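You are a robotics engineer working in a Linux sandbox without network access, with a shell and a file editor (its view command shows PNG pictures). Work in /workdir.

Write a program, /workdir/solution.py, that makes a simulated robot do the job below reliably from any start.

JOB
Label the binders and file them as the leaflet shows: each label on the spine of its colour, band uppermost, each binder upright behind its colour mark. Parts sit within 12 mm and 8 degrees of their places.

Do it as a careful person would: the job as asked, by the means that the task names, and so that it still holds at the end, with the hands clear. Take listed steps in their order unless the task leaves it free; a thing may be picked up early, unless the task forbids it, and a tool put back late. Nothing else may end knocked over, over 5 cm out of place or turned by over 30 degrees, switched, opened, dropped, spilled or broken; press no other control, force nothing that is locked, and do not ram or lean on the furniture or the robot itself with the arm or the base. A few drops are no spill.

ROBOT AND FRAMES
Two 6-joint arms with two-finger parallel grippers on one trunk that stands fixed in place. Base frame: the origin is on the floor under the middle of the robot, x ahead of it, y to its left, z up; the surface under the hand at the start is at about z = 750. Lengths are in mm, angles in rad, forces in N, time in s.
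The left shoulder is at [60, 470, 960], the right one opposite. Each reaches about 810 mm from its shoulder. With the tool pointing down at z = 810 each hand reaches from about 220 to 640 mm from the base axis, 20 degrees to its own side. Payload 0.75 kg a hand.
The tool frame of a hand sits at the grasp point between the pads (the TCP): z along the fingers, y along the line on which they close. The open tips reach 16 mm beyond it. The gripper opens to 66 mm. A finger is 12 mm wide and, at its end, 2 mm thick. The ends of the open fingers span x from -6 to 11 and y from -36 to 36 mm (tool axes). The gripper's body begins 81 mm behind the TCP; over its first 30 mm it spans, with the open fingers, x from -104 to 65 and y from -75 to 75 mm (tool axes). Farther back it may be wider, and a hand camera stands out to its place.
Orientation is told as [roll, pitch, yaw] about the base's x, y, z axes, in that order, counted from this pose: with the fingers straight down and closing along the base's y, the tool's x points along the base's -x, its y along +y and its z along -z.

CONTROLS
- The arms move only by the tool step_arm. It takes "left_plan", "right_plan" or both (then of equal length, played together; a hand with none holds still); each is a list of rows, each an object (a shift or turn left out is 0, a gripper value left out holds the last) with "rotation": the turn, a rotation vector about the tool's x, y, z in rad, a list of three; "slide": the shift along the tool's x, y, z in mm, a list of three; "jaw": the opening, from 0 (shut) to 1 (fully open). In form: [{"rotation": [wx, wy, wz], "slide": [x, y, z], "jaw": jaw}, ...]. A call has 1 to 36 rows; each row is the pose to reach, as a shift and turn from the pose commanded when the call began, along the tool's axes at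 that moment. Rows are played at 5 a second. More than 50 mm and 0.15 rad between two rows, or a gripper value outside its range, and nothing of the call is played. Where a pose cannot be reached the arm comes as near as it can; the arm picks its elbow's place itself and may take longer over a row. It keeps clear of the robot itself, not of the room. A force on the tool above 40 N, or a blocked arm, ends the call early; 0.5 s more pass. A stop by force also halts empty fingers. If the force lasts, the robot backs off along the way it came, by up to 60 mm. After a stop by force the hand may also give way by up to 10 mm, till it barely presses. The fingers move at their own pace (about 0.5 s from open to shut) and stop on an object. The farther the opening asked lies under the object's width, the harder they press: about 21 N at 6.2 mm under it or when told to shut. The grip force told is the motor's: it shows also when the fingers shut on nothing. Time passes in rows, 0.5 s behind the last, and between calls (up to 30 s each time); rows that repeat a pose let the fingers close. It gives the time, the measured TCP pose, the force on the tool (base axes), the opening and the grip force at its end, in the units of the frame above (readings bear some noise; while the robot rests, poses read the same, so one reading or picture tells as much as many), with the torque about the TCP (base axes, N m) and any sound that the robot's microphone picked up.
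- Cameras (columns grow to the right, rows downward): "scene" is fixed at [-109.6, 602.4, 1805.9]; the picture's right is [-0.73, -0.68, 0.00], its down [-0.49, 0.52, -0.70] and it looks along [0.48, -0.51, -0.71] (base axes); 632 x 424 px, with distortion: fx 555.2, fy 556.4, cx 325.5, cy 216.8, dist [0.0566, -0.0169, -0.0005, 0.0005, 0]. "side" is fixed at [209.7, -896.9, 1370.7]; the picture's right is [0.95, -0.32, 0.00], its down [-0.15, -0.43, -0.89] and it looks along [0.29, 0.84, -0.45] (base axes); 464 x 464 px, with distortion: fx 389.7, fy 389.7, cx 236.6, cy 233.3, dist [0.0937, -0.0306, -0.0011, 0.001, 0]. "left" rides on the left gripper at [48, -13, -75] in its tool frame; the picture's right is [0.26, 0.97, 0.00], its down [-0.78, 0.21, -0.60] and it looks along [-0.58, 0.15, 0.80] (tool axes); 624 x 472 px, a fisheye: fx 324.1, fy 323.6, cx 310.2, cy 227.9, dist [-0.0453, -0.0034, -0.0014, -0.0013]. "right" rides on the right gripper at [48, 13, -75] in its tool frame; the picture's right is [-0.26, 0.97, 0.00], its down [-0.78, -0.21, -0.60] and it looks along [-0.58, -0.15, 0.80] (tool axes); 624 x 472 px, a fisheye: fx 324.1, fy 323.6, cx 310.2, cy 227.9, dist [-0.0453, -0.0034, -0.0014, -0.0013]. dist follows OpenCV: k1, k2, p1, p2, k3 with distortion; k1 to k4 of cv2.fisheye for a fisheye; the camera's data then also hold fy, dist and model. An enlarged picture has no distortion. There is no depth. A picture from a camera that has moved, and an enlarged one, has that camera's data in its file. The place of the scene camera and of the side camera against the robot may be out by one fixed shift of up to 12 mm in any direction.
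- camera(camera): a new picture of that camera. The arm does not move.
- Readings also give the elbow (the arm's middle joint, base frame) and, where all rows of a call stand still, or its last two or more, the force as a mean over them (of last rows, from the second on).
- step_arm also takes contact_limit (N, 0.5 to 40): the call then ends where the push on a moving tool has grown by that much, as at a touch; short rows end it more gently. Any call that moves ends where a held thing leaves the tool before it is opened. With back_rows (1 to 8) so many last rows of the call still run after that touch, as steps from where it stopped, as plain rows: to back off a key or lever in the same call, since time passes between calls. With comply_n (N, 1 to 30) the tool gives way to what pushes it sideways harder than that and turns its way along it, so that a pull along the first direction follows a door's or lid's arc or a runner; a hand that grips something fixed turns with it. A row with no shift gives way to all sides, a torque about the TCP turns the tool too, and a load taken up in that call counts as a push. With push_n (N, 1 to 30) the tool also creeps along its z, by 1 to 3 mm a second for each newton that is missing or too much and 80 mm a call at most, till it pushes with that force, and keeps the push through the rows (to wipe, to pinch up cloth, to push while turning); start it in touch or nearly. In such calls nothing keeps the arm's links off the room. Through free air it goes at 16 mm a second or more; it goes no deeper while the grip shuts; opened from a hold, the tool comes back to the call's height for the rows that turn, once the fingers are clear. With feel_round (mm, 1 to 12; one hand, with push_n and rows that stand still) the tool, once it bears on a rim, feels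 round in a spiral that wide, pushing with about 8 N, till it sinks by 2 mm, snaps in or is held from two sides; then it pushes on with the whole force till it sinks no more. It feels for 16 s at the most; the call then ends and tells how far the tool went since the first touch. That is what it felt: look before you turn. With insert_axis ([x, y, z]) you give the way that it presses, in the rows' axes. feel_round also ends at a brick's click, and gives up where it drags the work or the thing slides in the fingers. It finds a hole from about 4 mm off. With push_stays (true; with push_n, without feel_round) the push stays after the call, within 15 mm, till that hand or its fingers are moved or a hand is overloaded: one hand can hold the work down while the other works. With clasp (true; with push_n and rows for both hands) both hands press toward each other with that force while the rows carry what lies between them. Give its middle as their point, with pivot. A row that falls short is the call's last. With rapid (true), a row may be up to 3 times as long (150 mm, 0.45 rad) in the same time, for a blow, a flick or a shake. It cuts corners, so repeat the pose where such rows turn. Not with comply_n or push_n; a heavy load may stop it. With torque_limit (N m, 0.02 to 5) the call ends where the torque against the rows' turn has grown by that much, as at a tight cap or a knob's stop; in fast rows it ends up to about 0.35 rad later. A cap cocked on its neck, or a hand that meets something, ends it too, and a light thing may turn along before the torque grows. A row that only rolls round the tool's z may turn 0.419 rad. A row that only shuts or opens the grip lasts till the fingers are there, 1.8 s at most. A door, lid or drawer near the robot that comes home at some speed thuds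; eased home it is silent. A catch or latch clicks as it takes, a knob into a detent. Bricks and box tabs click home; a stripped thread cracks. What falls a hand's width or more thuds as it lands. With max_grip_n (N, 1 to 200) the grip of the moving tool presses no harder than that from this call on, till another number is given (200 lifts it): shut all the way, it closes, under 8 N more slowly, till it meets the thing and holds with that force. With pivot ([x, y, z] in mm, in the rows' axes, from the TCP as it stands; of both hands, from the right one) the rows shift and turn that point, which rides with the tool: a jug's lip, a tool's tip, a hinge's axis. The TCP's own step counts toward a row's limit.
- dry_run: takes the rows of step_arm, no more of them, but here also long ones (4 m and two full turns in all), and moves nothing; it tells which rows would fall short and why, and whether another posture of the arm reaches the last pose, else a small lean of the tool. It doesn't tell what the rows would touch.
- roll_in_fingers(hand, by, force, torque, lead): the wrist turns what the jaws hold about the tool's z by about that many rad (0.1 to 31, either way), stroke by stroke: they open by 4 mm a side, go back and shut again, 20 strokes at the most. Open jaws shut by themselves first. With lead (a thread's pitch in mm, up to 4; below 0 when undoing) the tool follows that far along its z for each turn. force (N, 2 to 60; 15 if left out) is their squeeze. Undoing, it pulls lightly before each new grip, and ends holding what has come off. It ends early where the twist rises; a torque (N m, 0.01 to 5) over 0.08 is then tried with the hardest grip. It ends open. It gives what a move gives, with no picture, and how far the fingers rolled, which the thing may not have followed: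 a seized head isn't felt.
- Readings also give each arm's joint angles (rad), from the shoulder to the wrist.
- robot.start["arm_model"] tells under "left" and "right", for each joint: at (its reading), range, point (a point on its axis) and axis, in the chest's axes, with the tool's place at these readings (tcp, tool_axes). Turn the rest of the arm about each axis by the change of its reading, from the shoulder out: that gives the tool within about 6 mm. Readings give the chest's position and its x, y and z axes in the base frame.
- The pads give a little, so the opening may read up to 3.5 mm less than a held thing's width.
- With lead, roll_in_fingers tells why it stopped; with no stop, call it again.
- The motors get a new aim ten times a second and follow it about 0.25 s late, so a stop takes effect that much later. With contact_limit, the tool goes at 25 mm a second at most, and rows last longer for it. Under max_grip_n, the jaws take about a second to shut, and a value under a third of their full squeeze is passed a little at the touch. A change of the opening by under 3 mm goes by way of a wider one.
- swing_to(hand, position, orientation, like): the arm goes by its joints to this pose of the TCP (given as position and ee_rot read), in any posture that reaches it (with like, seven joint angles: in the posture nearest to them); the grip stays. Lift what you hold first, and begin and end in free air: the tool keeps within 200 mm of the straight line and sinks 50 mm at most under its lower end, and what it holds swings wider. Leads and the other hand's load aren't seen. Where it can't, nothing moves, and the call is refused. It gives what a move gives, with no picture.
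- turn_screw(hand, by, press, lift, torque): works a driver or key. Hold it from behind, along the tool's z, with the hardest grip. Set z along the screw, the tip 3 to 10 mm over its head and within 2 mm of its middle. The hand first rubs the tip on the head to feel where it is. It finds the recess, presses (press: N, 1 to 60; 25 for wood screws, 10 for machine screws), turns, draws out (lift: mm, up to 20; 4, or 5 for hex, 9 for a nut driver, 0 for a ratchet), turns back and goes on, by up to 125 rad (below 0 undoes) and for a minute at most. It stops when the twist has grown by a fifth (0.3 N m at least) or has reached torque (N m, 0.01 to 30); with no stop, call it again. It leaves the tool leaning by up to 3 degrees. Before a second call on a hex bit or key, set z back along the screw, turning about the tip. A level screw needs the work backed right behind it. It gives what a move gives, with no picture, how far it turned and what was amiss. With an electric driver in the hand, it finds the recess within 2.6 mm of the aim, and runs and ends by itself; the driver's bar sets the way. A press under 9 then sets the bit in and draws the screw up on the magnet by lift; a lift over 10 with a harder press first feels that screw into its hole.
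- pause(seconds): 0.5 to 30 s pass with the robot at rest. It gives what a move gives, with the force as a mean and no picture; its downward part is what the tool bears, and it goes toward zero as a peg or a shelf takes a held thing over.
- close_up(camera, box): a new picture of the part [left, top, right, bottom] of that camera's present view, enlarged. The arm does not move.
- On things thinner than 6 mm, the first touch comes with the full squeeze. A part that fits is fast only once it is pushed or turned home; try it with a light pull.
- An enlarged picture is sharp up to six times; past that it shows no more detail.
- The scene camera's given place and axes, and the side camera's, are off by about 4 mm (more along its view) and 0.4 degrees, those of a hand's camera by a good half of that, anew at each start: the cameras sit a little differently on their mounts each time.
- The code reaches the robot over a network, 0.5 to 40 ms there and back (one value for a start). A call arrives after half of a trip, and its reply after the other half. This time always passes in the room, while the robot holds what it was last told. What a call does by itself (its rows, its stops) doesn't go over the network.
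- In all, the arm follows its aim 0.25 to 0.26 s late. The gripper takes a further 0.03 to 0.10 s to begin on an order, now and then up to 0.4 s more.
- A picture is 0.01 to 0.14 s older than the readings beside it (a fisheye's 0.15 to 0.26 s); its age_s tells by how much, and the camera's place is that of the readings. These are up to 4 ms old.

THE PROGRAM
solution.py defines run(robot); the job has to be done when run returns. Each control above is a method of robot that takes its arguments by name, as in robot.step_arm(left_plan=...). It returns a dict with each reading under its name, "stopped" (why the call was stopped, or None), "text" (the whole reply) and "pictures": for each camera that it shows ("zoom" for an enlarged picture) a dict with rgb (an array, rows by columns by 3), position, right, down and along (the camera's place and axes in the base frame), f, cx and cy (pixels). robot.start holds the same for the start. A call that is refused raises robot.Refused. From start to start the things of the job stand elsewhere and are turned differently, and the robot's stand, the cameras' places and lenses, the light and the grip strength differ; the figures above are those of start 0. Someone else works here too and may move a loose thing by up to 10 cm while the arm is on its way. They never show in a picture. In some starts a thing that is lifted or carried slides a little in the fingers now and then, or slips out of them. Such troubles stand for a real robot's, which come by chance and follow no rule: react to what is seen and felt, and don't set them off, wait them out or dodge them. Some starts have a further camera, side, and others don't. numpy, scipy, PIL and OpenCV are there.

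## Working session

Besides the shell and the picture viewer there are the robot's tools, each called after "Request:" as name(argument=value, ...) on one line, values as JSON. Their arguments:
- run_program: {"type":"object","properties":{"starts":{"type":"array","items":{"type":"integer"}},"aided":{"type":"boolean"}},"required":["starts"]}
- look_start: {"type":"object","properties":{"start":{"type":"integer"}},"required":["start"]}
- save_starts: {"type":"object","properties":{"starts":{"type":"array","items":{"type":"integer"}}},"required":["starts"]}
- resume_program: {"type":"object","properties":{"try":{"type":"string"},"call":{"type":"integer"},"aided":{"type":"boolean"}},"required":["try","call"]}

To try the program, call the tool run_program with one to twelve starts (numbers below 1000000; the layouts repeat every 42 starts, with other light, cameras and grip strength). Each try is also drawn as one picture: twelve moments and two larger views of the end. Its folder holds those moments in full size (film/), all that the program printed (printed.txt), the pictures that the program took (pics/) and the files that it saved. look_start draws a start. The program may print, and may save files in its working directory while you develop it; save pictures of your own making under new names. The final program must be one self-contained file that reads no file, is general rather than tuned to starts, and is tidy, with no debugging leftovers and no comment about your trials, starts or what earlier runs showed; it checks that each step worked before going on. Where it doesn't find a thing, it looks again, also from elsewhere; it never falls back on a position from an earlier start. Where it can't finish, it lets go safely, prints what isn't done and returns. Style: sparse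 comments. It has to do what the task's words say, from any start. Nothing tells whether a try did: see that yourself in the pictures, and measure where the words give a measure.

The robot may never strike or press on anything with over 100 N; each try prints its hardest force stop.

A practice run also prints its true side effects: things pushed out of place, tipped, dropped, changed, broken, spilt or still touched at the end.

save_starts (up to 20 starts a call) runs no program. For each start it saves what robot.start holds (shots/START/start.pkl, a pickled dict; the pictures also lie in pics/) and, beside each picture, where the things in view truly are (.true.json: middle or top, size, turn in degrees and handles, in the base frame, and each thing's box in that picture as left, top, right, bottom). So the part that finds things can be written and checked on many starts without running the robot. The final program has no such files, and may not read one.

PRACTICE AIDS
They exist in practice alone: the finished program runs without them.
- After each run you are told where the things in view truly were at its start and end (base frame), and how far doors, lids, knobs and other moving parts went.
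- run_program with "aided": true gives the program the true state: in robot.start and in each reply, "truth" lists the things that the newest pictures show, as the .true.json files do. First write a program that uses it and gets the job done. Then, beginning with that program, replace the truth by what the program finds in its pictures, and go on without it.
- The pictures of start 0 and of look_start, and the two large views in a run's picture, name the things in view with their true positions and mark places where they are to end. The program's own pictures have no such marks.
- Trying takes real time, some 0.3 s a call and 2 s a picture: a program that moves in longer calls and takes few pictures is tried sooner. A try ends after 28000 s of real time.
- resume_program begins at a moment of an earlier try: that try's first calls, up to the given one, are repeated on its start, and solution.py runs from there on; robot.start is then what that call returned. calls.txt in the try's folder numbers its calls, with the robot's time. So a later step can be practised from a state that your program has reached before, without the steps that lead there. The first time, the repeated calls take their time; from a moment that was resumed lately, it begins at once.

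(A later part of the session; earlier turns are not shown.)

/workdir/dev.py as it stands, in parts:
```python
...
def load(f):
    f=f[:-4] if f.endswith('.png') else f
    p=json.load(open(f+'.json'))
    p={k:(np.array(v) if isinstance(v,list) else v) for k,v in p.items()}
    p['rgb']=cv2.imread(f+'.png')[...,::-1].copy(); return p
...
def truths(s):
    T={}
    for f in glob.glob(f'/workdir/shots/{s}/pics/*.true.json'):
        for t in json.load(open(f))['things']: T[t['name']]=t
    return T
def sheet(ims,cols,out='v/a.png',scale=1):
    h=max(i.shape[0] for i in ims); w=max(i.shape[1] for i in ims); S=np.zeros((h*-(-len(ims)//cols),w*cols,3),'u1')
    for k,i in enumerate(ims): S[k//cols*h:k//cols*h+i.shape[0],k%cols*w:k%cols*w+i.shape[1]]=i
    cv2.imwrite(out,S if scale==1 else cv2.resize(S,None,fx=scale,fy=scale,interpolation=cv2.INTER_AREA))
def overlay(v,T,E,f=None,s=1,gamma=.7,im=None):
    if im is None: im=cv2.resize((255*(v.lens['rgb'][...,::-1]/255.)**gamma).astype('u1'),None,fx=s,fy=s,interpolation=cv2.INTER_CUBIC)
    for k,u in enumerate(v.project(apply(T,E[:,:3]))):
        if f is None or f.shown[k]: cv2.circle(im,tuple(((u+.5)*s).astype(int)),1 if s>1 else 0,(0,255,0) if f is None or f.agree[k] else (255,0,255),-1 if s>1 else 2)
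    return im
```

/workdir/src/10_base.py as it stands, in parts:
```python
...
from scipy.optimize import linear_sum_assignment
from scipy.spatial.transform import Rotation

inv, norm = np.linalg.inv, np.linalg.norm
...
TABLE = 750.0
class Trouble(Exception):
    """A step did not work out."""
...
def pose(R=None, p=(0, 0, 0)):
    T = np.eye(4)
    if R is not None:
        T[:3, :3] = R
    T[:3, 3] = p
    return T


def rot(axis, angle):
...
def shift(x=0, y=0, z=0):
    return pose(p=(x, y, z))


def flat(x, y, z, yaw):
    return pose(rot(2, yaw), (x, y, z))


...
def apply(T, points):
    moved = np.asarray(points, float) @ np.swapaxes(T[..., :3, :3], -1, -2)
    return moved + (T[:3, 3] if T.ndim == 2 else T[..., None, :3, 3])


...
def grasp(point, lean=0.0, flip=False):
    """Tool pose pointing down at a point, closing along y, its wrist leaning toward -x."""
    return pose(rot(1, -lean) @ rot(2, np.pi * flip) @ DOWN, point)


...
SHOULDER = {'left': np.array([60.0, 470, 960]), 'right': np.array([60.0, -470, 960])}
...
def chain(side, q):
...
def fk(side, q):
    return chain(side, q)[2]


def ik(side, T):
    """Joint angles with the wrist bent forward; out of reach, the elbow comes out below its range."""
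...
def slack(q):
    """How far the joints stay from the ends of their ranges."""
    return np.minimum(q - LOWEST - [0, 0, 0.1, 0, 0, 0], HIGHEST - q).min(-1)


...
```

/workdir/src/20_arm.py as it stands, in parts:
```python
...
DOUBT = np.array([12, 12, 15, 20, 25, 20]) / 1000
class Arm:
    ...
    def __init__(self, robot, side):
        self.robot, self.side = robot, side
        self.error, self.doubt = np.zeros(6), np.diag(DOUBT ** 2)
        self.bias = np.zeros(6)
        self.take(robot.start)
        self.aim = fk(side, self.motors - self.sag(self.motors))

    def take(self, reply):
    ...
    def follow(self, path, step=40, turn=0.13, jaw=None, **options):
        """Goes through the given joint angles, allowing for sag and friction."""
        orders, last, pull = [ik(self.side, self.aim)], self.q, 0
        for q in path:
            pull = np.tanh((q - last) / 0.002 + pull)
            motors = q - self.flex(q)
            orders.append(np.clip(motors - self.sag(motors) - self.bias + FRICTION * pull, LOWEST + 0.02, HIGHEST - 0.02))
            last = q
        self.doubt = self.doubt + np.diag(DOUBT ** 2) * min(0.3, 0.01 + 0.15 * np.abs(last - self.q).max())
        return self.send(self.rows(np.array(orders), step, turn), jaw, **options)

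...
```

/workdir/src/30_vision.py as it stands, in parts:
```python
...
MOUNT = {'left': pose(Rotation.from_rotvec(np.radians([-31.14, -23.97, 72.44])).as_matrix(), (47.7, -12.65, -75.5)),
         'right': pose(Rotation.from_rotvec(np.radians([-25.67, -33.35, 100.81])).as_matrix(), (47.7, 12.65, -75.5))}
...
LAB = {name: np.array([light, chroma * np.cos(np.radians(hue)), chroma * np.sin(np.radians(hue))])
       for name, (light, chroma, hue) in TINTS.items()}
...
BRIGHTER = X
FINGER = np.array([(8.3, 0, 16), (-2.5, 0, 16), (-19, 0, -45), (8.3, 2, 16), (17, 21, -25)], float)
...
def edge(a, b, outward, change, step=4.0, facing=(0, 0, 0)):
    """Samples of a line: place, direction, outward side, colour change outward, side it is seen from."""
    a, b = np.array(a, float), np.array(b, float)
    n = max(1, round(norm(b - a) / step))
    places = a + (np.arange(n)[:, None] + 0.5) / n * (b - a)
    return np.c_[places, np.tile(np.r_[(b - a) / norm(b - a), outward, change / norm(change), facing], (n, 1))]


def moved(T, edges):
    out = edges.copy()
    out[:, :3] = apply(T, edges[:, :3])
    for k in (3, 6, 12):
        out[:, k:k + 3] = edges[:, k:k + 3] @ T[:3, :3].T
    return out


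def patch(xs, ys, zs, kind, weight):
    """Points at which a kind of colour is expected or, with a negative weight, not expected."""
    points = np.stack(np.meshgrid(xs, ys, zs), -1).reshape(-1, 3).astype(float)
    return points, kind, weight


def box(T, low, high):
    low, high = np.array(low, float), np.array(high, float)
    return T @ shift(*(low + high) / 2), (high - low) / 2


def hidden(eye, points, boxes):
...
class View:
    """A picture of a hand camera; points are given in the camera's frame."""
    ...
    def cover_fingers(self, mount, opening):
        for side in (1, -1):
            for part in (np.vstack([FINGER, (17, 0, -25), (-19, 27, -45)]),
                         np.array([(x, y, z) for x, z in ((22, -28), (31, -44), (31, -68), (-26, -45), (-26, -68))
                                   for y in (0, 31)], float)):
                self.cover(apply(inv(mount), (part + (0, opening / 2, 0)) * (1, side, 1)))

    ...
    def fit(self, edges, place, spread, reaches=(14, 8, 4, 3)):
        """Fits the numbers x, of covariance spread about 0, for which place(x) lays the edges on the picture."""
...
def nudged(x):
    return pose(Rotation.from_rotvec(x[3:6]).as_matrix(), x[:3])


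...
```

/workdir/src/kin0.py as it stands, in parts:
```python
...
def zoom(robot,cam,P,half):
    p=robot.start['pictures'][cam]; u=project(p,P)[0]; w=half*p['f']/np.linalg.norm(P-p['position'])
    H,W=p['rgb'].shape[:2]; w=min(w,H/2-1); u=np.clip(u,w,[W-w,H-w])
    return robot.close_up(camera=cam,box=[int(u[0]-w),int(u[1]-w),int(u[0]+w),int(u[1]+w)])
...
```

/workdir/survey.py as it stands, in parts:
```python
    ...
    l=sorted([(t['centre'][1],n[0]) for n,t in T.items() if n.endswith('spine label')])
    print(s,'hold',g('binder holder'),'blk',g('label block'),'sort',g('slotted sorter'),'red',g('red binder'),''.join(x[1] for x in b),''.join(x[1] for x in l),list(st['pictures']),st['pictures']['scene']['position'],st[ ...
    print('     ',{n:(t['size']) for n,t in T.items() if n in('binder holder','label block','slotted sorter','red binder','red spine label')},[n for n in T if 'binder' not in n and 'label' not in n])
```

View /workdir/v/a.png

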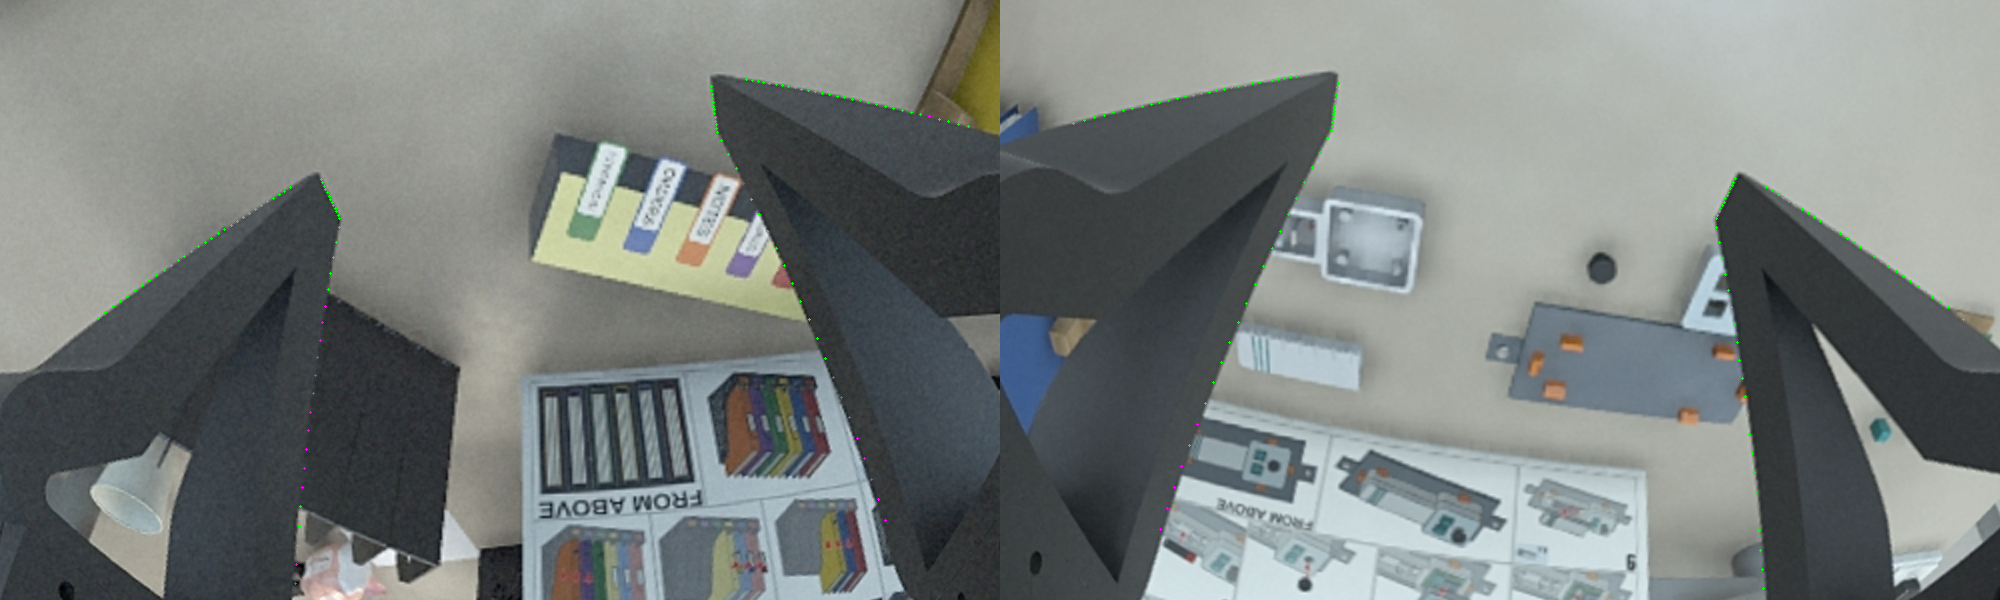

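```bash
cd /workdir; python3 - <<'E'
import re
s=open('src/30_vision.py').read()
s=re.sub(r"FINGER = .*\n","FINGER = np.array([(8.2, 0, 15.3), (-0.7, 0, 15.3), (-27.4, 8.5, -45), (8.2, 5.6, 15.3), (16.6, 21.7, -25)])\n",s)
s=s.replace("np.vstack([FINGER, (17, 0, -25), (-19, 27, -45)])","np.vstack([FINGER, (17, 4, -25), (-27, 27, -45)])")
s=s.replace("for y in (0, 31)], float)","for y in (7, 31)], float)")
open('src/30_vision.py','w').write(s)
E
cat > src/40_things.py <<'E'
# ------------------------------------------------------------------- things
# Label: x toward its band. Block: x like the labels', origin in the middle of its top.
# Binder: x toward its top, z out of the spine, origin in the middle of the spine.
# Holder: slots side by side along x, marks toward -y, origin on the table.

FILING_ORDER = ('yellow', 'blue', 'red', 'orange', 'purple', 'green')
LEAFLET_MARKS = ('red', 'blue', 'yellow', 'green', 'purple', 'orange')
BLOCK_TOP, SORTER_TOP, STAND_TOP = 810.3, 926.0, 918.0
LABEL_ON_SPINE = 39.3
DIVIDER = np.array([(-92, 38), (-48, 42), (-23, 50), (-6.5, 62), (4, 80), (23, 140), (31, 167), (39, 183),
                    (52, 190), (92, 190)], float)


def outline(x0, x1, y0, y1, change, sides='-x +x -y +y', step=3.0, trim=2):
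    lines = {'-x': ((x0, y0 + trim, 0), (x0, y1 - trim, 0), -X), '+x': ((x1, y0 + trim, 0), (x1, y1 - trim, 0), X),
             '-y': ((x0 + trim, y0, 0), (x1 - trim, y0, 0), -Y), '+y': ((x0 + trim, y1, 0), (x1 - trim, y1, 0), Y)}
    return np.vstack([edge(*lines[side], change, step) for side in sides.split()])


def label_place(k):
    return shift(-25.3, (k - 2.5) * 36.3)


def field_edges(colour, step=3.0):
    return outline(-31.8, 15, -7.7, 7.7, LAB[colour] - LAB['white'] - 15 * BRIGHTER, step=step, trim=1.5)


def label_edges(colour):
    return np.vstack([field_edges(colour), outline(15, 33, -9, 9, LAB['liner'] - LAB[colour], '+x -y +y')])


def block_edges(labels):
    paler = np.array([-0.5, 0.3, -1])
    parts = [outline(-32, 32, -114, 114, paler, '+x -y +y', 5)]
    parts += [edge((-32, y - 6, 0), (-32, y + 6, 0), -X, paler - BRIGHTER, 3) for y in np.arange(-3, 4) * 36.3]
    return np.vstack(parts + [moved(label_place(k), label_edges(colour)) for colour, k in labels.items()])


def block_patches(labels):
    gaps, rows = np.arange(-3, 4) * 36.3, (np.arange(6) - 2.5) * 36.3
    parts = [patch([-22, -5], gaps, 0, 'liner', 1), patch(20, np.arange(-105, 106, 30), 0, 'liner', 1),
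             patch([-42, 42], gaps, 0, 'liner', -0.7), patch([-20, 0, 20], [-124, 124], 0, 'liner', -0.4),
             patch(-32.5, gaps, -35, 'dark', 0.4)]
    taken = rows[list(labels.values())] if labels else rows
    return parts + [patch([-26, -16], taken, 0, 'liner', -0.1 * len(taken))]


def spine_edges(colour):
    tint = LAB[colour] * (0, 1, 1)
    parts = [outline(-111, 111, -11, 11, -tint, '-y +y', 4), outline(-111, 111, -11, 11, -tint, '-x +x', 2)]
    for angle in np.arange(16) * np.pi / 8:
        T = flat(-71, 0, 0, angle)
        parts.append(moved(T, edge((7, -1, 0), (7, 1, 0), X, LAB[colour] - LAB['white'])))
        parts.append(moved(T, edge((4.8, -1, 0), (4.8, 1, 0), X, BRIGHTER)))
    return np.vstack(parts)


def spine_patches(colour):
    return [patch([-102, -90, -55, -40, -25, -10, 90, 102], [-6, 6], 0, colour, 1), patch(-71, 0, 0, colour, -0.4),
            patch(np.arange(-90, 91, 30), [-19, 19], 0, colour, -0.6), patch([-120, 120], [-5, 5], 0, colour, -0.4)]


def binder_box(T, grow=0.0):
    return box(T, np.array([-111, -11, -168]) - grow, np.array([111, 11, 0]) + grow)


def slot_place(k):
    return pose(np.array([Z, -X, -Y]).T, ((k - 2.5) * 37, -84, 114))


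def holder_edges():
    parts = []
    for k in range(7):
        for side in (-1, 1):
            x = (k - 3) * 37 + 1.5 * side
            outer = abs(x) > 112
            for (y0, z0), (y1, z1) in zip(DIVIDER, DIVIDER[1:]):
                parts.append(edge((x, y0, z0), (x, y1, z1), side * X, BRIGHTER * (1 if outer else -1),
                                  4 if outer else 8, -side * X * outer))
    for y, z in ((-92, 38), (92, 190)):
        out = np.sign(y) * Y
        parts.append(edge((-110, y, z), (110, y, z), out, BRIGHTER, 4, -out))
        parts.append(edge((-110, y, 0), (110, y, 0), -Z, BRIGHTER, 6, out))
    for side in (-1, 1):
        parts.append(edge((112.5 * side, -90, 0), (112.5 * side, 90, 0), -Z, BRIGHTER, 6, side * X))
    return np.vstack(parts)


def holder_cores(T):
    return [box(T, (-110, 42, 2), (110, 90, 180)), box(T, (-110, 20, 2), (110, 90, 115)), box(T, (-110, -90, 2), (110, 90, 33))]


E
cat > t_vis.py <<'E'
exec(open('/workdir/dev.py').read())
log=pickle.load(open('runs/019_start28/log.pkl','rb'))
ims=[]
for q,p,T in log[:6]:
    h=T['binder holder']; H=flat(*h['centre'][:2],750,np.radians(h['yaw']))
    v=View(p); v.cover_fingers(MOUNT['right'],0)
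    E=holder_edges(); C=fk('right',q)@MOUNT['right']; E=E[~hidden(C[:3,3],apply(H,E[:,:3]),holder_cores(H))]
    place=lambda x:inv(fk('right',q+x)@MOUNT['right'])@H
    f=v.fit(E,place,np.diag((2*DOUBT)**2),(25,14,8,4,3)); print(f.count,round(f.share,2),1000*f.x)
    im=overlay(v,place(f.x),E,f,1,.6); im[v.clear==0]//=2; ims.append(im[:330])
sheet(ims,3)
E
python3 t_vis.py
```

```text
205 0.58 [ -2.3  19.4 -13.7  35.7  -7.9  20.7]
402 0.89 [-11.2  -5.2 -16.4  28.7  10.7  27.6]
223 0.54 [ 0.8  3.5  4.5 -3.9  2.5 -2.8]
249 0.73 [-7.4 -3.9  5.3 14.6 10.7 11.1]
148 0.74 [-13.2  -2.6  -8.7   5.9   7.5  -8.8]
265 0.67 [-11.5   0.2 -18.7  17.1  13.1  26.1]
```

View /workdir/v/a.png

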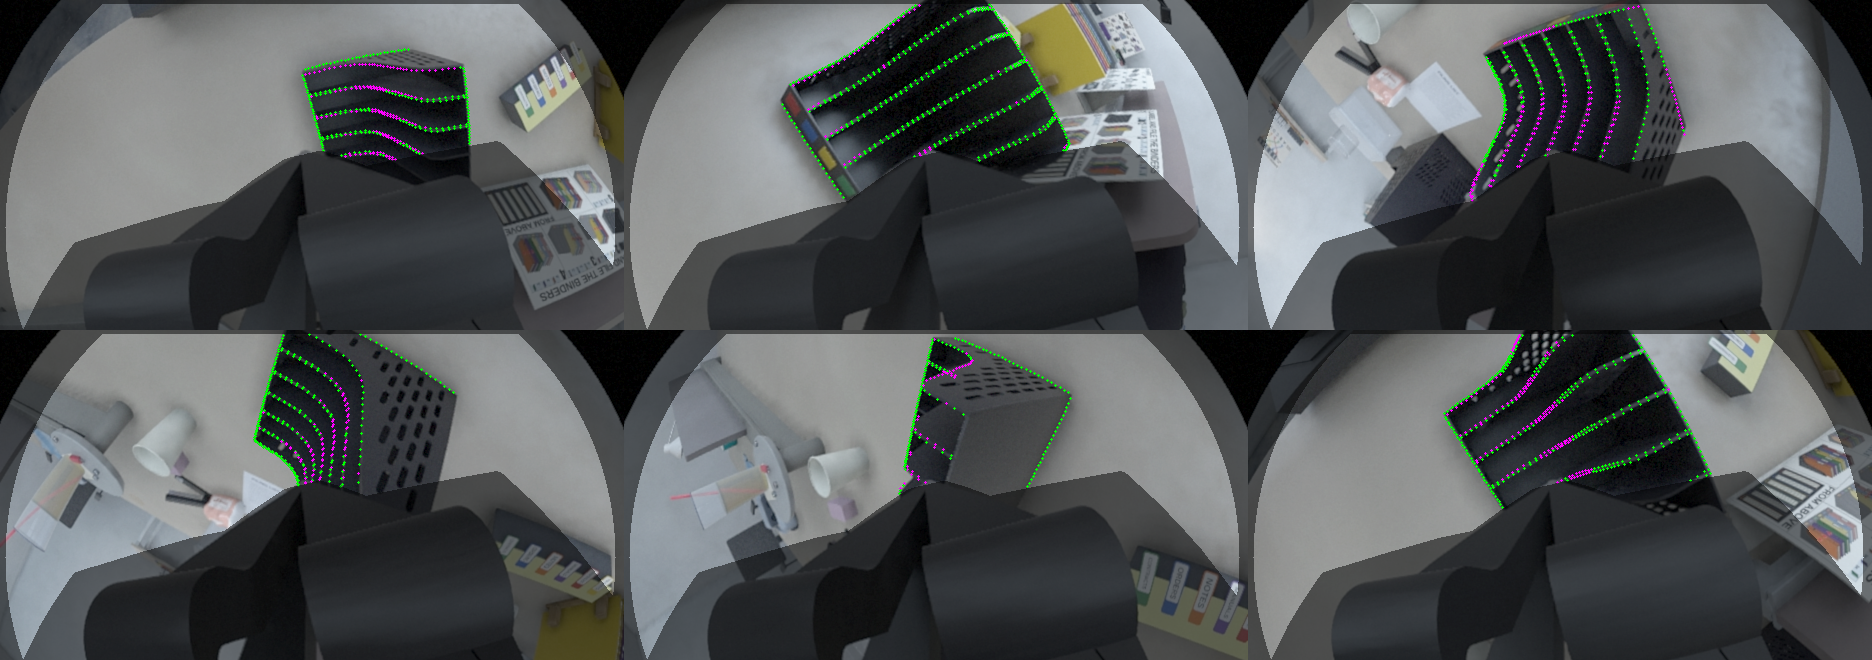

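```bash
cd /workdir; python3 - <<'E'
exec(open('/workdir/dev.py').read())
im=np.full((1000,760,3),255,'u1')
def px(P): return np.c_[(1000-P[:,0])*.75, (1000-P[:,1])*.5][:, ::-1]
im=np.full((760,1400,3),255,'u1')
px=lambda P: np.c_[(950-P[:,1])*.7,(1050-P[:,0])*.7].astype('i4')
names={}
for s in range(40):
    for n,t in truths(s).items():
        if n.endswith('binder') or 'label' in n and 'block' not in n: continue
        w,d=t['size'][:2]; P=apply(flat(*t['centre'],np.radians(t['yaw'])),[[w/2,d/2,0],[-w/2,d/2,0],[-w/2,-d/2,0],[w/2,-d/2,0]])
        col={'binder holder':(0,0,0),'label block':(0,180,180),'slotted sorter':(0,100,200),'leaflet':(255,0,0)}.get(n,(0,0,255) if t['foot_top_z'][1]>800 else (200,200,255))
        cv2.polylines(im,[px(P)],True,col,1); names.setdefault(n,[]).append(t['centre'][:2]+[t['foot_top_z'][1]])
for x in range(200,1001,100): cv2.putText(im,str(x),(0,int((1050-x)*.7)),0,.4,(0,0,0)); im[int((1050-x)*.7),::5]=0
for y in range(-900,901,100): cv2.putText(im,str(y),(int((950-y)*.7),750),0,.4,(0,0,0)); im[::5,int((950-y)*.7)]=0
cv2.imwrite('v/a.png',im)
for n,v in names.items():
    if len(v)>2: print(n,len(v),np.min(v,0).astype(int),np.max(v,0).astype(int),end='; ')
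E
```

```text
binder holder 40 [ 453 -535  940] [ 652 -303  940]; thumb cap 9 [450 640 765] [500 790 765]; lower shell 9 [460 453 770] [510 604 770]; label block 37 [ 401 -196  810] [577  83 810]; slotted sorter 31 [405 201 800] [522 393 800]; leaflet 28 [ 643 -137 1029] [ 723  630 1035]; 
```

View /workdir/v/a.png

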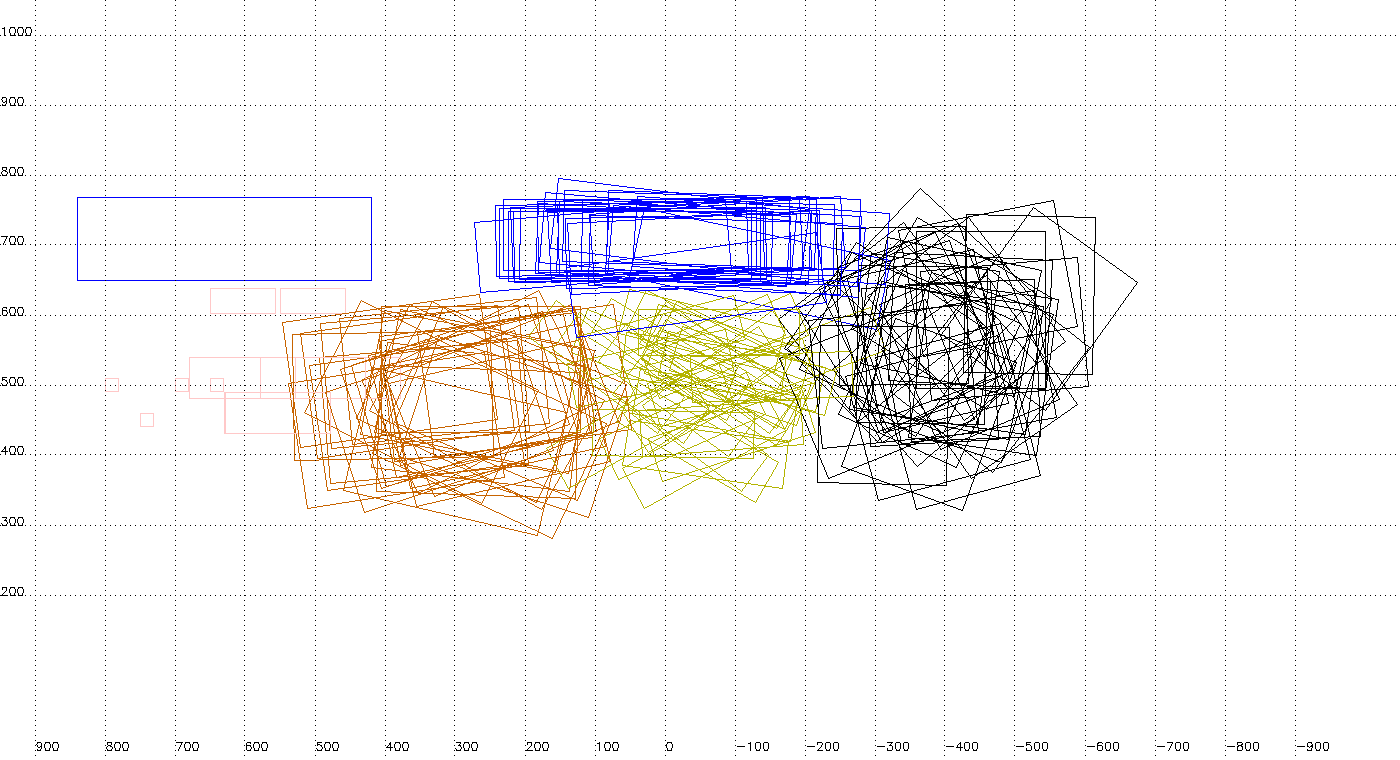

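```bash
cd /workdir; python3 - <<'E'
s=open('src/30_vision.py').read()
s=s.replace("((22, -28), (31, -44), (31, -68), (-26, -45), (-26, -68))","((17, -33), (24, -46), (28, -66), (-26, -45), (-26, -68))")
s=s.replace("for y in (7, 31)], float)","for y in (7, 30)], float)")
open('src/30_vision.py','w').write(s)
s=open('src/20_arm.py').read()
s=s.replace("""        self.doubt = self.doubt + np.diag(DOUBT ** 2) * min(0.3, 0.01 + 0.15 * np.abs(last - self.q).max())
""","""        self.doubt += (np.diag(DOUBT ** 2) - self.doubt) * min(0.7, 0.03 + 0.5 * np.abs(last - self.q).max())
""")
s=s.replace("""        self.bias = np.zeros(6)
""","""        self.bias = np.zeros(6)
        self.mount = MOUNT[side]
        self.load = None
""")
s=s.rstrip()+'''

    def view(self, fingers=False):
        self.take(self.robot.pause(seconds=0.5))
        view = View(self.robot.camera(camera=self.side)['pictures'][self.side])
        if not fingers:
            view.cover_fingers(self.mount, self.opening)
        return view

    def locate(self, view, guesses, edges, freedom, blockers=(), reaches=(14, 8, 4, 3)):
        """Fits a thing's place and the arm's own error to a picture, from the best of some guesses."""
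        q, best = self.q, None
        spread = np.zeros((12, 12))
        spread[:6, :6], spread[6:, 6:] = self.doubt, np.diag(np.square(freedom))
        for T in guesses:
            boxes = blockers(T) if callable(blockers) else blockers
            seen = edges[~hidden(apply(self.pose, self.mount[:3, 3]), apply(T, edges[:, :3]), boxes)]
            if len(seen) < 12:
                continue
            fit = view.fit(seen, lambda x: inv(fk(self.side, q + x[:6]) @ self.mount) @ T @ nudged(x[6:]), spread, reaches)
            fit.place, fit.edges = T @ nudged(fit.x[6:]), seen
            fit.merit = fit.count * fit.share - fit.x[:6] @ inv(self.doubt) @ fit.x[:6] / 2
            if best is None or fit.merit > best.merit:
                best = fit
        return best

    def believe(self, fit):
        self.error, self.doubt = self.error + fit.x[:6], fit.spread[:6, :6] + np.diag(DOUBT ** 2) * 0.01
        return fit.place


'''
open('src/20_arm.py','w').write(s)
E
cat > src/50_plan.py <<'E'
# ----------------------------------------------------------------- planning

FINGER_BALLS = np.array([(3.5, 2, 11, 5), (2, 6, -2, 9), (0, 11, -18, 14), (-2, 17, -38, 20), (-2, 18, -62, 25)], float)
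HAND_BALLS = np.array([(x, y, -93, 17) for x in (-22, 6) for y in (-60, -30, 0, 30, 60)]
                      + [(43, -12, -83, 25), (43, 12, -83, 25), (-60, 0, -122, 28), (-92, 0, -122, 28),
                         (0, 0, -125, 38), (0, 0, -160, 38), (0, 0, -200, 42)], float)
BINDER_BALLS = np.array([(x, 0, z, 12) for x in np.linspace(-103, 103, 8) for z in np.linspace(-160, -8, 6)])
ROOM = [box(np.eye(4), *span) for span in (
    ((-500, -1500, 0), (1500, 1500, TABLE)),
    ((-300, -650, 0), (182, 650, 835)),
    ((0, 410, 0), (125, 530, 1000)), ((0, -530, 0), (125, -410, 1000)),
    ((650, -320, 0), (1500, 900, 1040)), ((780, -320, 0), (1500, 900, 1200)),
    ((380, 560, 0), (1500, 1200, 830)),
    ((640, -1200, 0), (1500, -320, 900)), ((300, -1200, 0), (1500, -640, 900)), ((720, -1200, 0), (1500, -640, 1200)))]


def balls(side, q, opening, load=None, fingers=True):
    """Balls that cover the forearm, the hand and the binder that it holds."""
    elbow, wrist, T = chain(side, q)
    local = [HAND_BALLS]
    if fingers:
        local += [(FINGER_BALLS + (0, opening / 2, 0, 0)) * (1, s, 1, 1) for s in (1, -1)]
    if load is not None:
        local.append(np.c_[apply(load, BINDER_BALLS[:, :3]), BINDER_BALLS[:, 3]])
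    local = np.vstack(local)
    forearm = elbow[:, None] + (wrist - elbow)[:, None] * np.linspace(0.3, 0.85, 4)[:, None]
    return np.concatenate([apply(T, local[:, :3]), forearm], 1), np.r_[local[:, 3], [40] * 4]


def gaps(centres, radii, boxes):
    out = []
    for T, half in boxes:
        beyond = np.abs((centres - T[:3, 3]) @ T[:3, :3]) - half
        out.append((norm(np.maximum(beyond, 0), axis=-1) + np.minimum(beyond.max(-1), 0) - radii).min(-1))
    return np.stack(out, -1)


def comfort(side, poses, boxes, opening=30, load=None, fingers=True):
    """Above 0 where the arm can go through the poses, and the higher the more room it has."""
    q = ik(side, np.array(poses))
    room = min(slack(q).min() / 0.35, (q[:, 4].min() - 0.25) / 0.3)
    if room < 0 or (len(q) > 1 and np.abs(np.diff(q, axis=0)).max() > 2.5):
        return min(room, -0.01)
    return min(room, gaps(*balls(side, q, opening, load, fingers), boxes).min() / 25, 1.0)


def route(arm, goal, boxes, margin=28):
    """Joint angles that lead clear of the boxes to the goal, with a carried binder hanging from the grip."""
    side, ends = arm.side, np.array([arm.q, goal])
    end_poses = fk(side, ends)

    def measures(q):
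        room = gaps(*balls(side, q, arm.opening, arm.load), boxes)
        if arm.load is None:
            return room
        lever = fk(side, q)[:, :3, :3] @ apply(arm.load, (0, 0, -84))
        return np.c_[room, margin + 45 - norm(lever[:, :2], axis=1)]

    at_ends = measures(ends)

    def free(q):
        away = norm(fk(side, q)[:, None, :3, 3] - end_poses[:, :3, 3], axis=2) + 60 * np.abs(q[:, None] - ends).max(2)
        needed = np.minimum(margin, (at_ends - 3 + 0.15 * np.maximum(away[..., None] - 20, 0)).min(1))
        return (measures(q) >= needed).all(1)

    def passable(a, b):
        return free(np.linspace(a, b, int(np.abs(b - a).max() / 0.04) + 2)).all()

    if passable(*ends):
        return [goal]
    random, nodes, blocked = np.random.default_rng(1), ends, {(0, 1)}
    for scatter in (50, 90, 130, 170):
        t = np.clip(random.uniform(-0.2, 1.2, (400, 1)), 0, 1)
        T = fk(side, ends[0] + t * (ends[1] - ends[0]))
        spun = rot(2, random.normal(size=200) * scatter / 70) @ end_poses[(t[:200, 0] > 0.5).astype(int), :3, :3]
        T[:200, :3, :3] = spun
        T[:, :3, 3] += (random.normal(size=(400, 3)) * (0.7, 0.7, 0.8) + (-0.2, 0, 0.8)) * scatter
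        q = ik(side, T)
        q = q[slack(q) > 0.08]
        nodes = np.vstack([nodes, random.permutation(q[free(q)])[:70]])
        cost = (np.abs(nodes[:, None] - nodes) * (2.5, 2.2, 1.8, 1, 1.2, 1)).max(2) + 0.12
        for _ in range(250):
            for a, b in blocked:
                cost[a, b] = cost[b, a] = 0
            before = dijkstra(cost, indices=0, return_predecessors=True)[1]
            if before[1] < 0:
                break
            way = [1]
            while way[0]:
                way.insert(0, before[way[0]])
            bad = {(a, b) for a, b in zip(way, way[1:]) if not passable(nodes[a], nodes[b])}
            if not bad:
                return list(nodes[way[1:]])
            blocked |= bad
    raise Trouble(f'the {side} arm finds no free way')


TOP_EDGE = pose(np.array([-Z, Y, X]).T, (111, 0, -84))
TIP = shift(-3.7, 0, -15.3)


def spine_grip(lean):
    return grasp((0, 0, -23), lean) @ TIP


def label_grip(lean):
    return grasp((-19, 0, -3.5), lean) @ TIP


def top_grip(along, lean, flip):
    return TOP_EDGE @ grasp((along, 0, -28), lean, flip) @ TIP


def tipped(binder, angle):
    """A binder on the table, turned from spine up toward upright about its lower hole-end corner."""
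    return binder @ shift(-111, 0, -168) @ pose(rot(1, -angle)) @ shift(111, 0, 168)


ENTRIES = ([(0, 240), (0, 160), (0, 60)],
           [(-110, 240), (-60, 170), (0, 60)],
           [(-200, 75), (-85, 75), (0, 55)],
           [(-200, 150), (-85, 90), (0, 55)])


def entry_poses(holder, k, entry):
    return [holder @ shift(0, y, z) @ slot_place(k) for y, z in entry + [(0, 0)]]


E
sed -i 's/^from scipy.spatial.transform import Rotation/from scipy.sparse.csgraph import dijkstra\n&/' src/10_base.py
cat > t_plan.py <<'E'
exec(open('/workdir/dev.py').read())
import itertools
def filing(H,k,others):
    out=[]
    for ei,entry in enumerate(ENTRIES):
        B=entry_poses(H,k,entry)
        room=gaps(apply(np.array(B[:2]),BINDER_BALLS[:,:3]),BINDER_BALLS[:,3],ROOM).min()
        if room<10: continue
        for along,lean,flip in itertools.product((-45,0,45),np.radians(range(-60,61,15)),(0,1)):
            G=top_grip(along,lean,flip)
            if gaps(apply(G,HAND_BALLS[:,:3])[None],HAND_BALLS[:,3],[binder_box(np.eye(4))]).min()<6: continue
            c=comfort('right',[b@G for b in B],ROOM[:1])
            out.append((round(c,2),ei,along,round(np.degrees(lean)),flip))
    return max(out) if out else (-9,)
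for s in range(40):
    T=truths(s); h=T['binder holder']; H=flat(*h['centre'][:2],750,np.radians(h['yaw']))
    d=-np.sign(H[:3,0]@(H[:3,3]-SHOULDER['right']))
    for pull in range(0,200,15):
        r=[filing(H@shift(d*pull),k,[]) for k in (0,5)]
        if min(r)[0]>.25: break
    lab=''
    for c in ('green','blue','orange','purple','red','yellow'):
        t=T[c+' spine label']; L=flat(*t['centre'],np.radians(t['yaw']+90))
        b=max((min(comfort(a,[L@label_grip(l),shift(z=45)@L@label_grip(l)],ROOM[:1]),.5)-l/10,a[0],round(np.degrees(l))) for a in('left','right') for l in np.radians([15,22,30,37,45]))
        lab+=f' {b[1]}{b[2]}'+('!' if b[0]<.15 else '')
    print(s,int(h['yaw']),'pull',pull,*[tuple(float(x) if i==0 else int(x) for i,x in enumerate(y)) for y in r],lab)
E
python3 t_plan.py
```

```text
0 172 pull 75 (1.0, 3, 45, -60, 1) (1.0, 3, 45, -15, 1)  r15 r15 r15 r15 r15 r15
1 13 pull 120 (1.0, 1, 0, -30, 1) (0.75, 1, 45, -60, 0)  r15 r15 r15 r15 r15 r15
2 0 pull 165 (1.0, 1, -45, -30, 1) (0.54, 1, 45, -60, 0)  r15 r15 r15 r15 r15 r15
3 38 pull 75 (1.0, 1, 45, -30, 1) (0.78, 1, 45, -60, 0)  r15 r15 r15 r22 l30 l22
4 -179 pull 90 (0.93, 2, 45, -60, 1) (1.0, 3, 45, -15, 1)  r15 r15 r15 r15 r15 r15
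5 101 pull 195 (-9.0,) (-9.0,)  r15 r15 r15 r15 r15 l30
6 128 pull 135 (1.0, 0, 45, -30, 1) (1.0, 0, 45, -30, 1)  r15 l22 l15 l15 l15 l15
7 -75 pull 0 (1.0, 3, 45, 30, 0) (1.0, 3, 45, 30, 1)  r15 r15 r15 r15 l37 l30
8 -133 pull 60 (1.0, 1, -45, 60, 1) (1.0, 3, 45, 30, 1)  r15 r15 l15 l15 l15 l15
9 2 pull 90 (1.0, 1, -45, -30, 1) (0.55, 1, 45, -60, 0)  r15 r15 r15 r15 r15 l15
10 95 pull 195 (0.03, 1, 45, -45, 1) (-9.0,)  r15 r15 r15 l30 l22 l22
11 87 pull 60 (0.27, 1, 45, -45, 1) (0.29, 1, 45, -45, 1)  r15 r15 r15 l30 l30 l22
12 32 pull 90 (1.0, 1, 45, -30, 1) (0.28, 1, 45, -60, 0)  r15 l22 l15 l15 l15 l15
13 142 pull 0 (1.0, 1, 45, -60, 1) (1.0, 3, 45, -15, 1)  r15 r15 r15 r15 r15 r15
14 -24 pull 0 (1.0, 3, 45, 30, 1) (0.96, 1, -45, 60, 1)  r15 r15 r22 r30 l22 l15
15 -161 pull 75 (0.75, 2, -45, -30, 0) (1.0, 3, 45, 15, 1)  r15 r15 r22 l37 l30 l22
16 -165 pull 0 (1.0, 3, 45, -30, 0) (1.0, 3, 45, 15, 1)  r15 r15 r22 l45 l30 l22
17 134 pull 90 (1.0, 0, 45, -30, 1) (1.0, 0, 45, -15, 1)  r15 r15 r15 l15 l15 l15
18 -36 pull 90 (1.0, 1, 45, 30, 1) (0.91, 1, -45, 60, 1)  r15 r15 r15 r15 r15 r15
19 -177 pull 15 (0.78, 2, 45, -60, 1) (1.0, 3, 45, 0, 1)  r15 r15 r15 r15 l37 l30
20 -98 pull 0 (1.0, 3, 45, 30, 1) (1.0, 3, 45, 30, 0)  r15 r15 r15 r15 r15 r22
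21 23 pull 60 (1.0, 1, 45, -30, 1) (0.72, 1, 45, -60, 0)  r15 r15 r15 r15 r15 r15
22 -114 pull 0 (1.0, 3, 45, 30, 1) (1.0, 3, 45, 30, 1)  l15 l15 l15 l15 l15 l15
23 -19 pull 30 (1.0, 0, 45, 30, 1) (0.89, 0, -45, 60, 1)  r15 r15 r15 r15 r15 r15
24 -80 pull 0 (1.0, 3, 45, 30, 0) (1.0, 3, 45, 30, 0)  r15 r15 r15 r15 r15 r15
25 179 pull 120 (0.27, 2, -45, -30, 0) (1.0, 3, 45, 0, 1)  r15 r15 r15 r15 r15 l30
26 -154 pull 75 (0.31, 2, -45, -15, 1) (1.0, 3, 45, 30, 1)  r15 r15 r15 r15 r15 r15
27 -68 pull 0 (1.0, 3, 45, 30, 0) (1.0, 3, 45, 30, 0)  r15 r15 r15 r15 r15 l15
28 -1 pull 0 (1.0, 3, 45, 30, 1) (1.0, 2, 45, 30, 1)  r15 r15 r15 r15 l15 l15
29 -49 pull 0 (1.0, 3, 45, 30, 1) (1.0, 1, 45, 30, 1)  r15 r15 r15 r15 r30 l22
30 35 pull 0 (1.0, 1, 45, -30, 1) (1.0, 1, 45, -60, 0)  r15 r15 r15 l30 l30 l22
31 -1 pull 105 (1.0, 0, 45, 30, 1) (0.63, 0, -45, 60, 1)  r15 r15 r15 r22 l22 l15
32 -160 pull 90 (0.26, 2, -45, -30, 1) (1.0, 3, 45, 15, 1)  r15 r15 r15 r15 r15 r15
33 -121 pull 15 (1.0, 1, 0, 45, 1) (1.0, 3, 45, 30, 1)  r15 r15 l15 l15 l15 l15
34 -124 pull 0 (1.0, 3, 0, 45, 1) (1.0, 3, 45, 30, 1)  l15 l15 l15 l15 l15 l15
35 -20 pull 0 (1.0, 3, 45, 30, 1) (1.0, 0, 0, 45, 1)  r15 r15 r15 r15 r30 l37
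36 -8 pull 75 (0.98, 0, 45, 30, 1) (0.46, 0, -45, 60, 1)  r15 r15 r15 r15 r15 r30
37 78 pull 90 (1.0, 0, 45, -30, 1) (0.77, 1, 45, -60, 0)  r15 r15 r15 r15 l22 l15
38 96 pull 0 (1.0, 0, 45, -15, 1) (1.0, 0, 45, -30, 1)  r15 r15 r15 r15 l15 l15
39 78 pull 0 (1.0, 1, 45, -30, 1) (1.0, 0, 45, -30, 1)  r15 r15 r15 l15 l15 l15
```

```bash
cd /workdir; python3 - <<'E'
exec(open('/workdir/dev.py').read())
best=[]
for f in glob.glob('runs/0[01]*/pics/*zoom.png'):
    im=cv2.imread(f); g=cv2.cvtColor(im,cv2.COLOR_BGR2GRAY); best.append((cv2.Canny(g,80,160).mean(),f))
best.sort(reverse=True); print(best[:4]); sheet([cv2.imread(f) for _,f in best[:2]],2,scale=1.4)
E
```

```text
[(np.float64(20.47785937640939), 'runs/004_start1/pics/003_zoom.png'), (np.float64(19.47346958717941), 'runs/004_start1/pics/001_zoom.png'), (np.float64(17.609406476442466), 'runs/004_start1/pics/002_zoom.png'), (np.float64(14.583834134615385), 'runs/008_start22/pics/025_zoom.png')]
```

View /workdir/v/a.png

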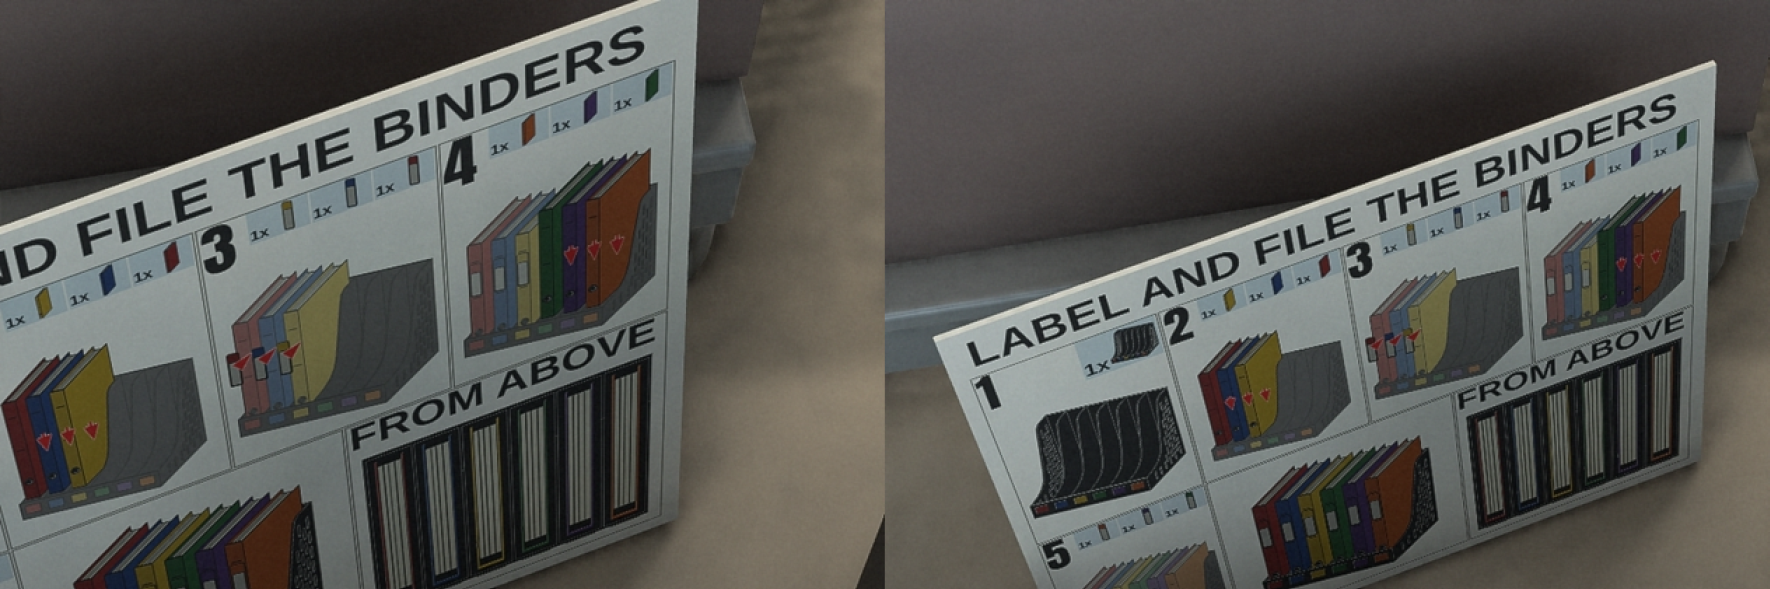

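```bash
cd /workdir; python3 - <<'E'
import re
s=open('src/50_plan.py').read()
s=re.sub(r"ENTRIES = .*?\)\]\)\n","""ENTRIES = ([(-110, 85), (-45, 68), (0, 58)], [(-90, 170), (-40, 110), (0, 58)], [(0, 220), (0, 140), (0, 58)],
           [(-200, 85), (-85, 75), (0, 58)], [(0, 250), (0, 140), (0, 58)])
""",s,flags=re.S)
open('src/50_plan.py','w').write(s)
s=open('t_plan.py').read()
s=s.replace("enumerate(ENTRIES)","enumerate(ENTRIES[:3])").replace("np.array(B[:2])","np.array(B[:1])")
s=s[:s.index("    lab=''")]+"    if pull or min(r)[0]<.6: print(s,int(h['yaw']),'pull',pull,*[tuple(float(x) if i==0 else int(x) for i,x in enumerate(y)) for y in r])\n"
open('t_plan.py','w').write(s)
E
python3 t_plan.py
```

```text
0 172 pull 60 (1.0, 1, 45, -60, 1) (1.0, 2, 45, -30, 1)
1 13 pull 75 (1.0, 1, 45, 0, 1) (0.33, 1, 45, -60, 0)
2 0 pull 135 (1.0, 1, 45, 15, 1) (0.73, 1, 0, -45, 0)
3 38 pull 30 (1.0, 2, 45, -30, 1) (0.96, 1, 45, -60, 0)
4 -179 pull 90 (0.93, 0, 45, -60, 1) (1.0, 2, 0, -30, 0)
6 128 pull 135 (1.0, 2, 45, -30, 1) (1.0, 2, 45, -30, 1)
8 -133 pull 60 (1.0, 1, 0, 45, 1) (1.0, 2, 45, 30, 1)
9 2 pull 60 (1.0, 1, 45, 15, 1) (0.71, 1, 45, -60, 0)
12 32 pull 60 (1.0, 2, 45, -45, 1) (0.86, 1, 45, -60, 0)
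15 -161 pull 75 (0.69, 0, -45, -30, 0) (1.0, 1, 45, 30, 1)
17 134 pull 90 (1.0, 2, 45, -30, 1) (1.0, 2, 45, -15, 1)
18 -36 pull 45 (1.0, 2, 45, 30, 1) (0.87, 1, -45, 60, 1)
19 -177 pull 15 (0.8, 0, 0, -45, 0) (1.0, 1, 45, 0, 1)
21 23 pull 15 (1.0, 2, 45, -30, 1) (0.52, 1, 45, -60, 0)
25 179 pull 120 (0.51, 0, -45, -30, 0) (1.0, 1, 45, 15, 1)
26 -154 pull 75 (0.85, 0, 45, 30, 1) (1.0, 2, 45, 30, 1)
31 -1 pull 60 (1.0, 2, 45, 30, 1) (1.0, 0, 45, 30, 1)
32 -160 pull 90 (0.39, 0, 45, 30, 1) (1.0, 2, 45, 30, 1)
33 -121 pull 15 (1.0, 2, -45, 60, 1) (1.0, 2, 45, 30, 1)
36 -8 pull 60 (1.0, 2, 45, 30, 1) (0.53, 1, 0, -45, 0)
37 78 pull 15 (1.0, 2, 45, -30, 1) (1.0, 2, 45, -30, 0)
```

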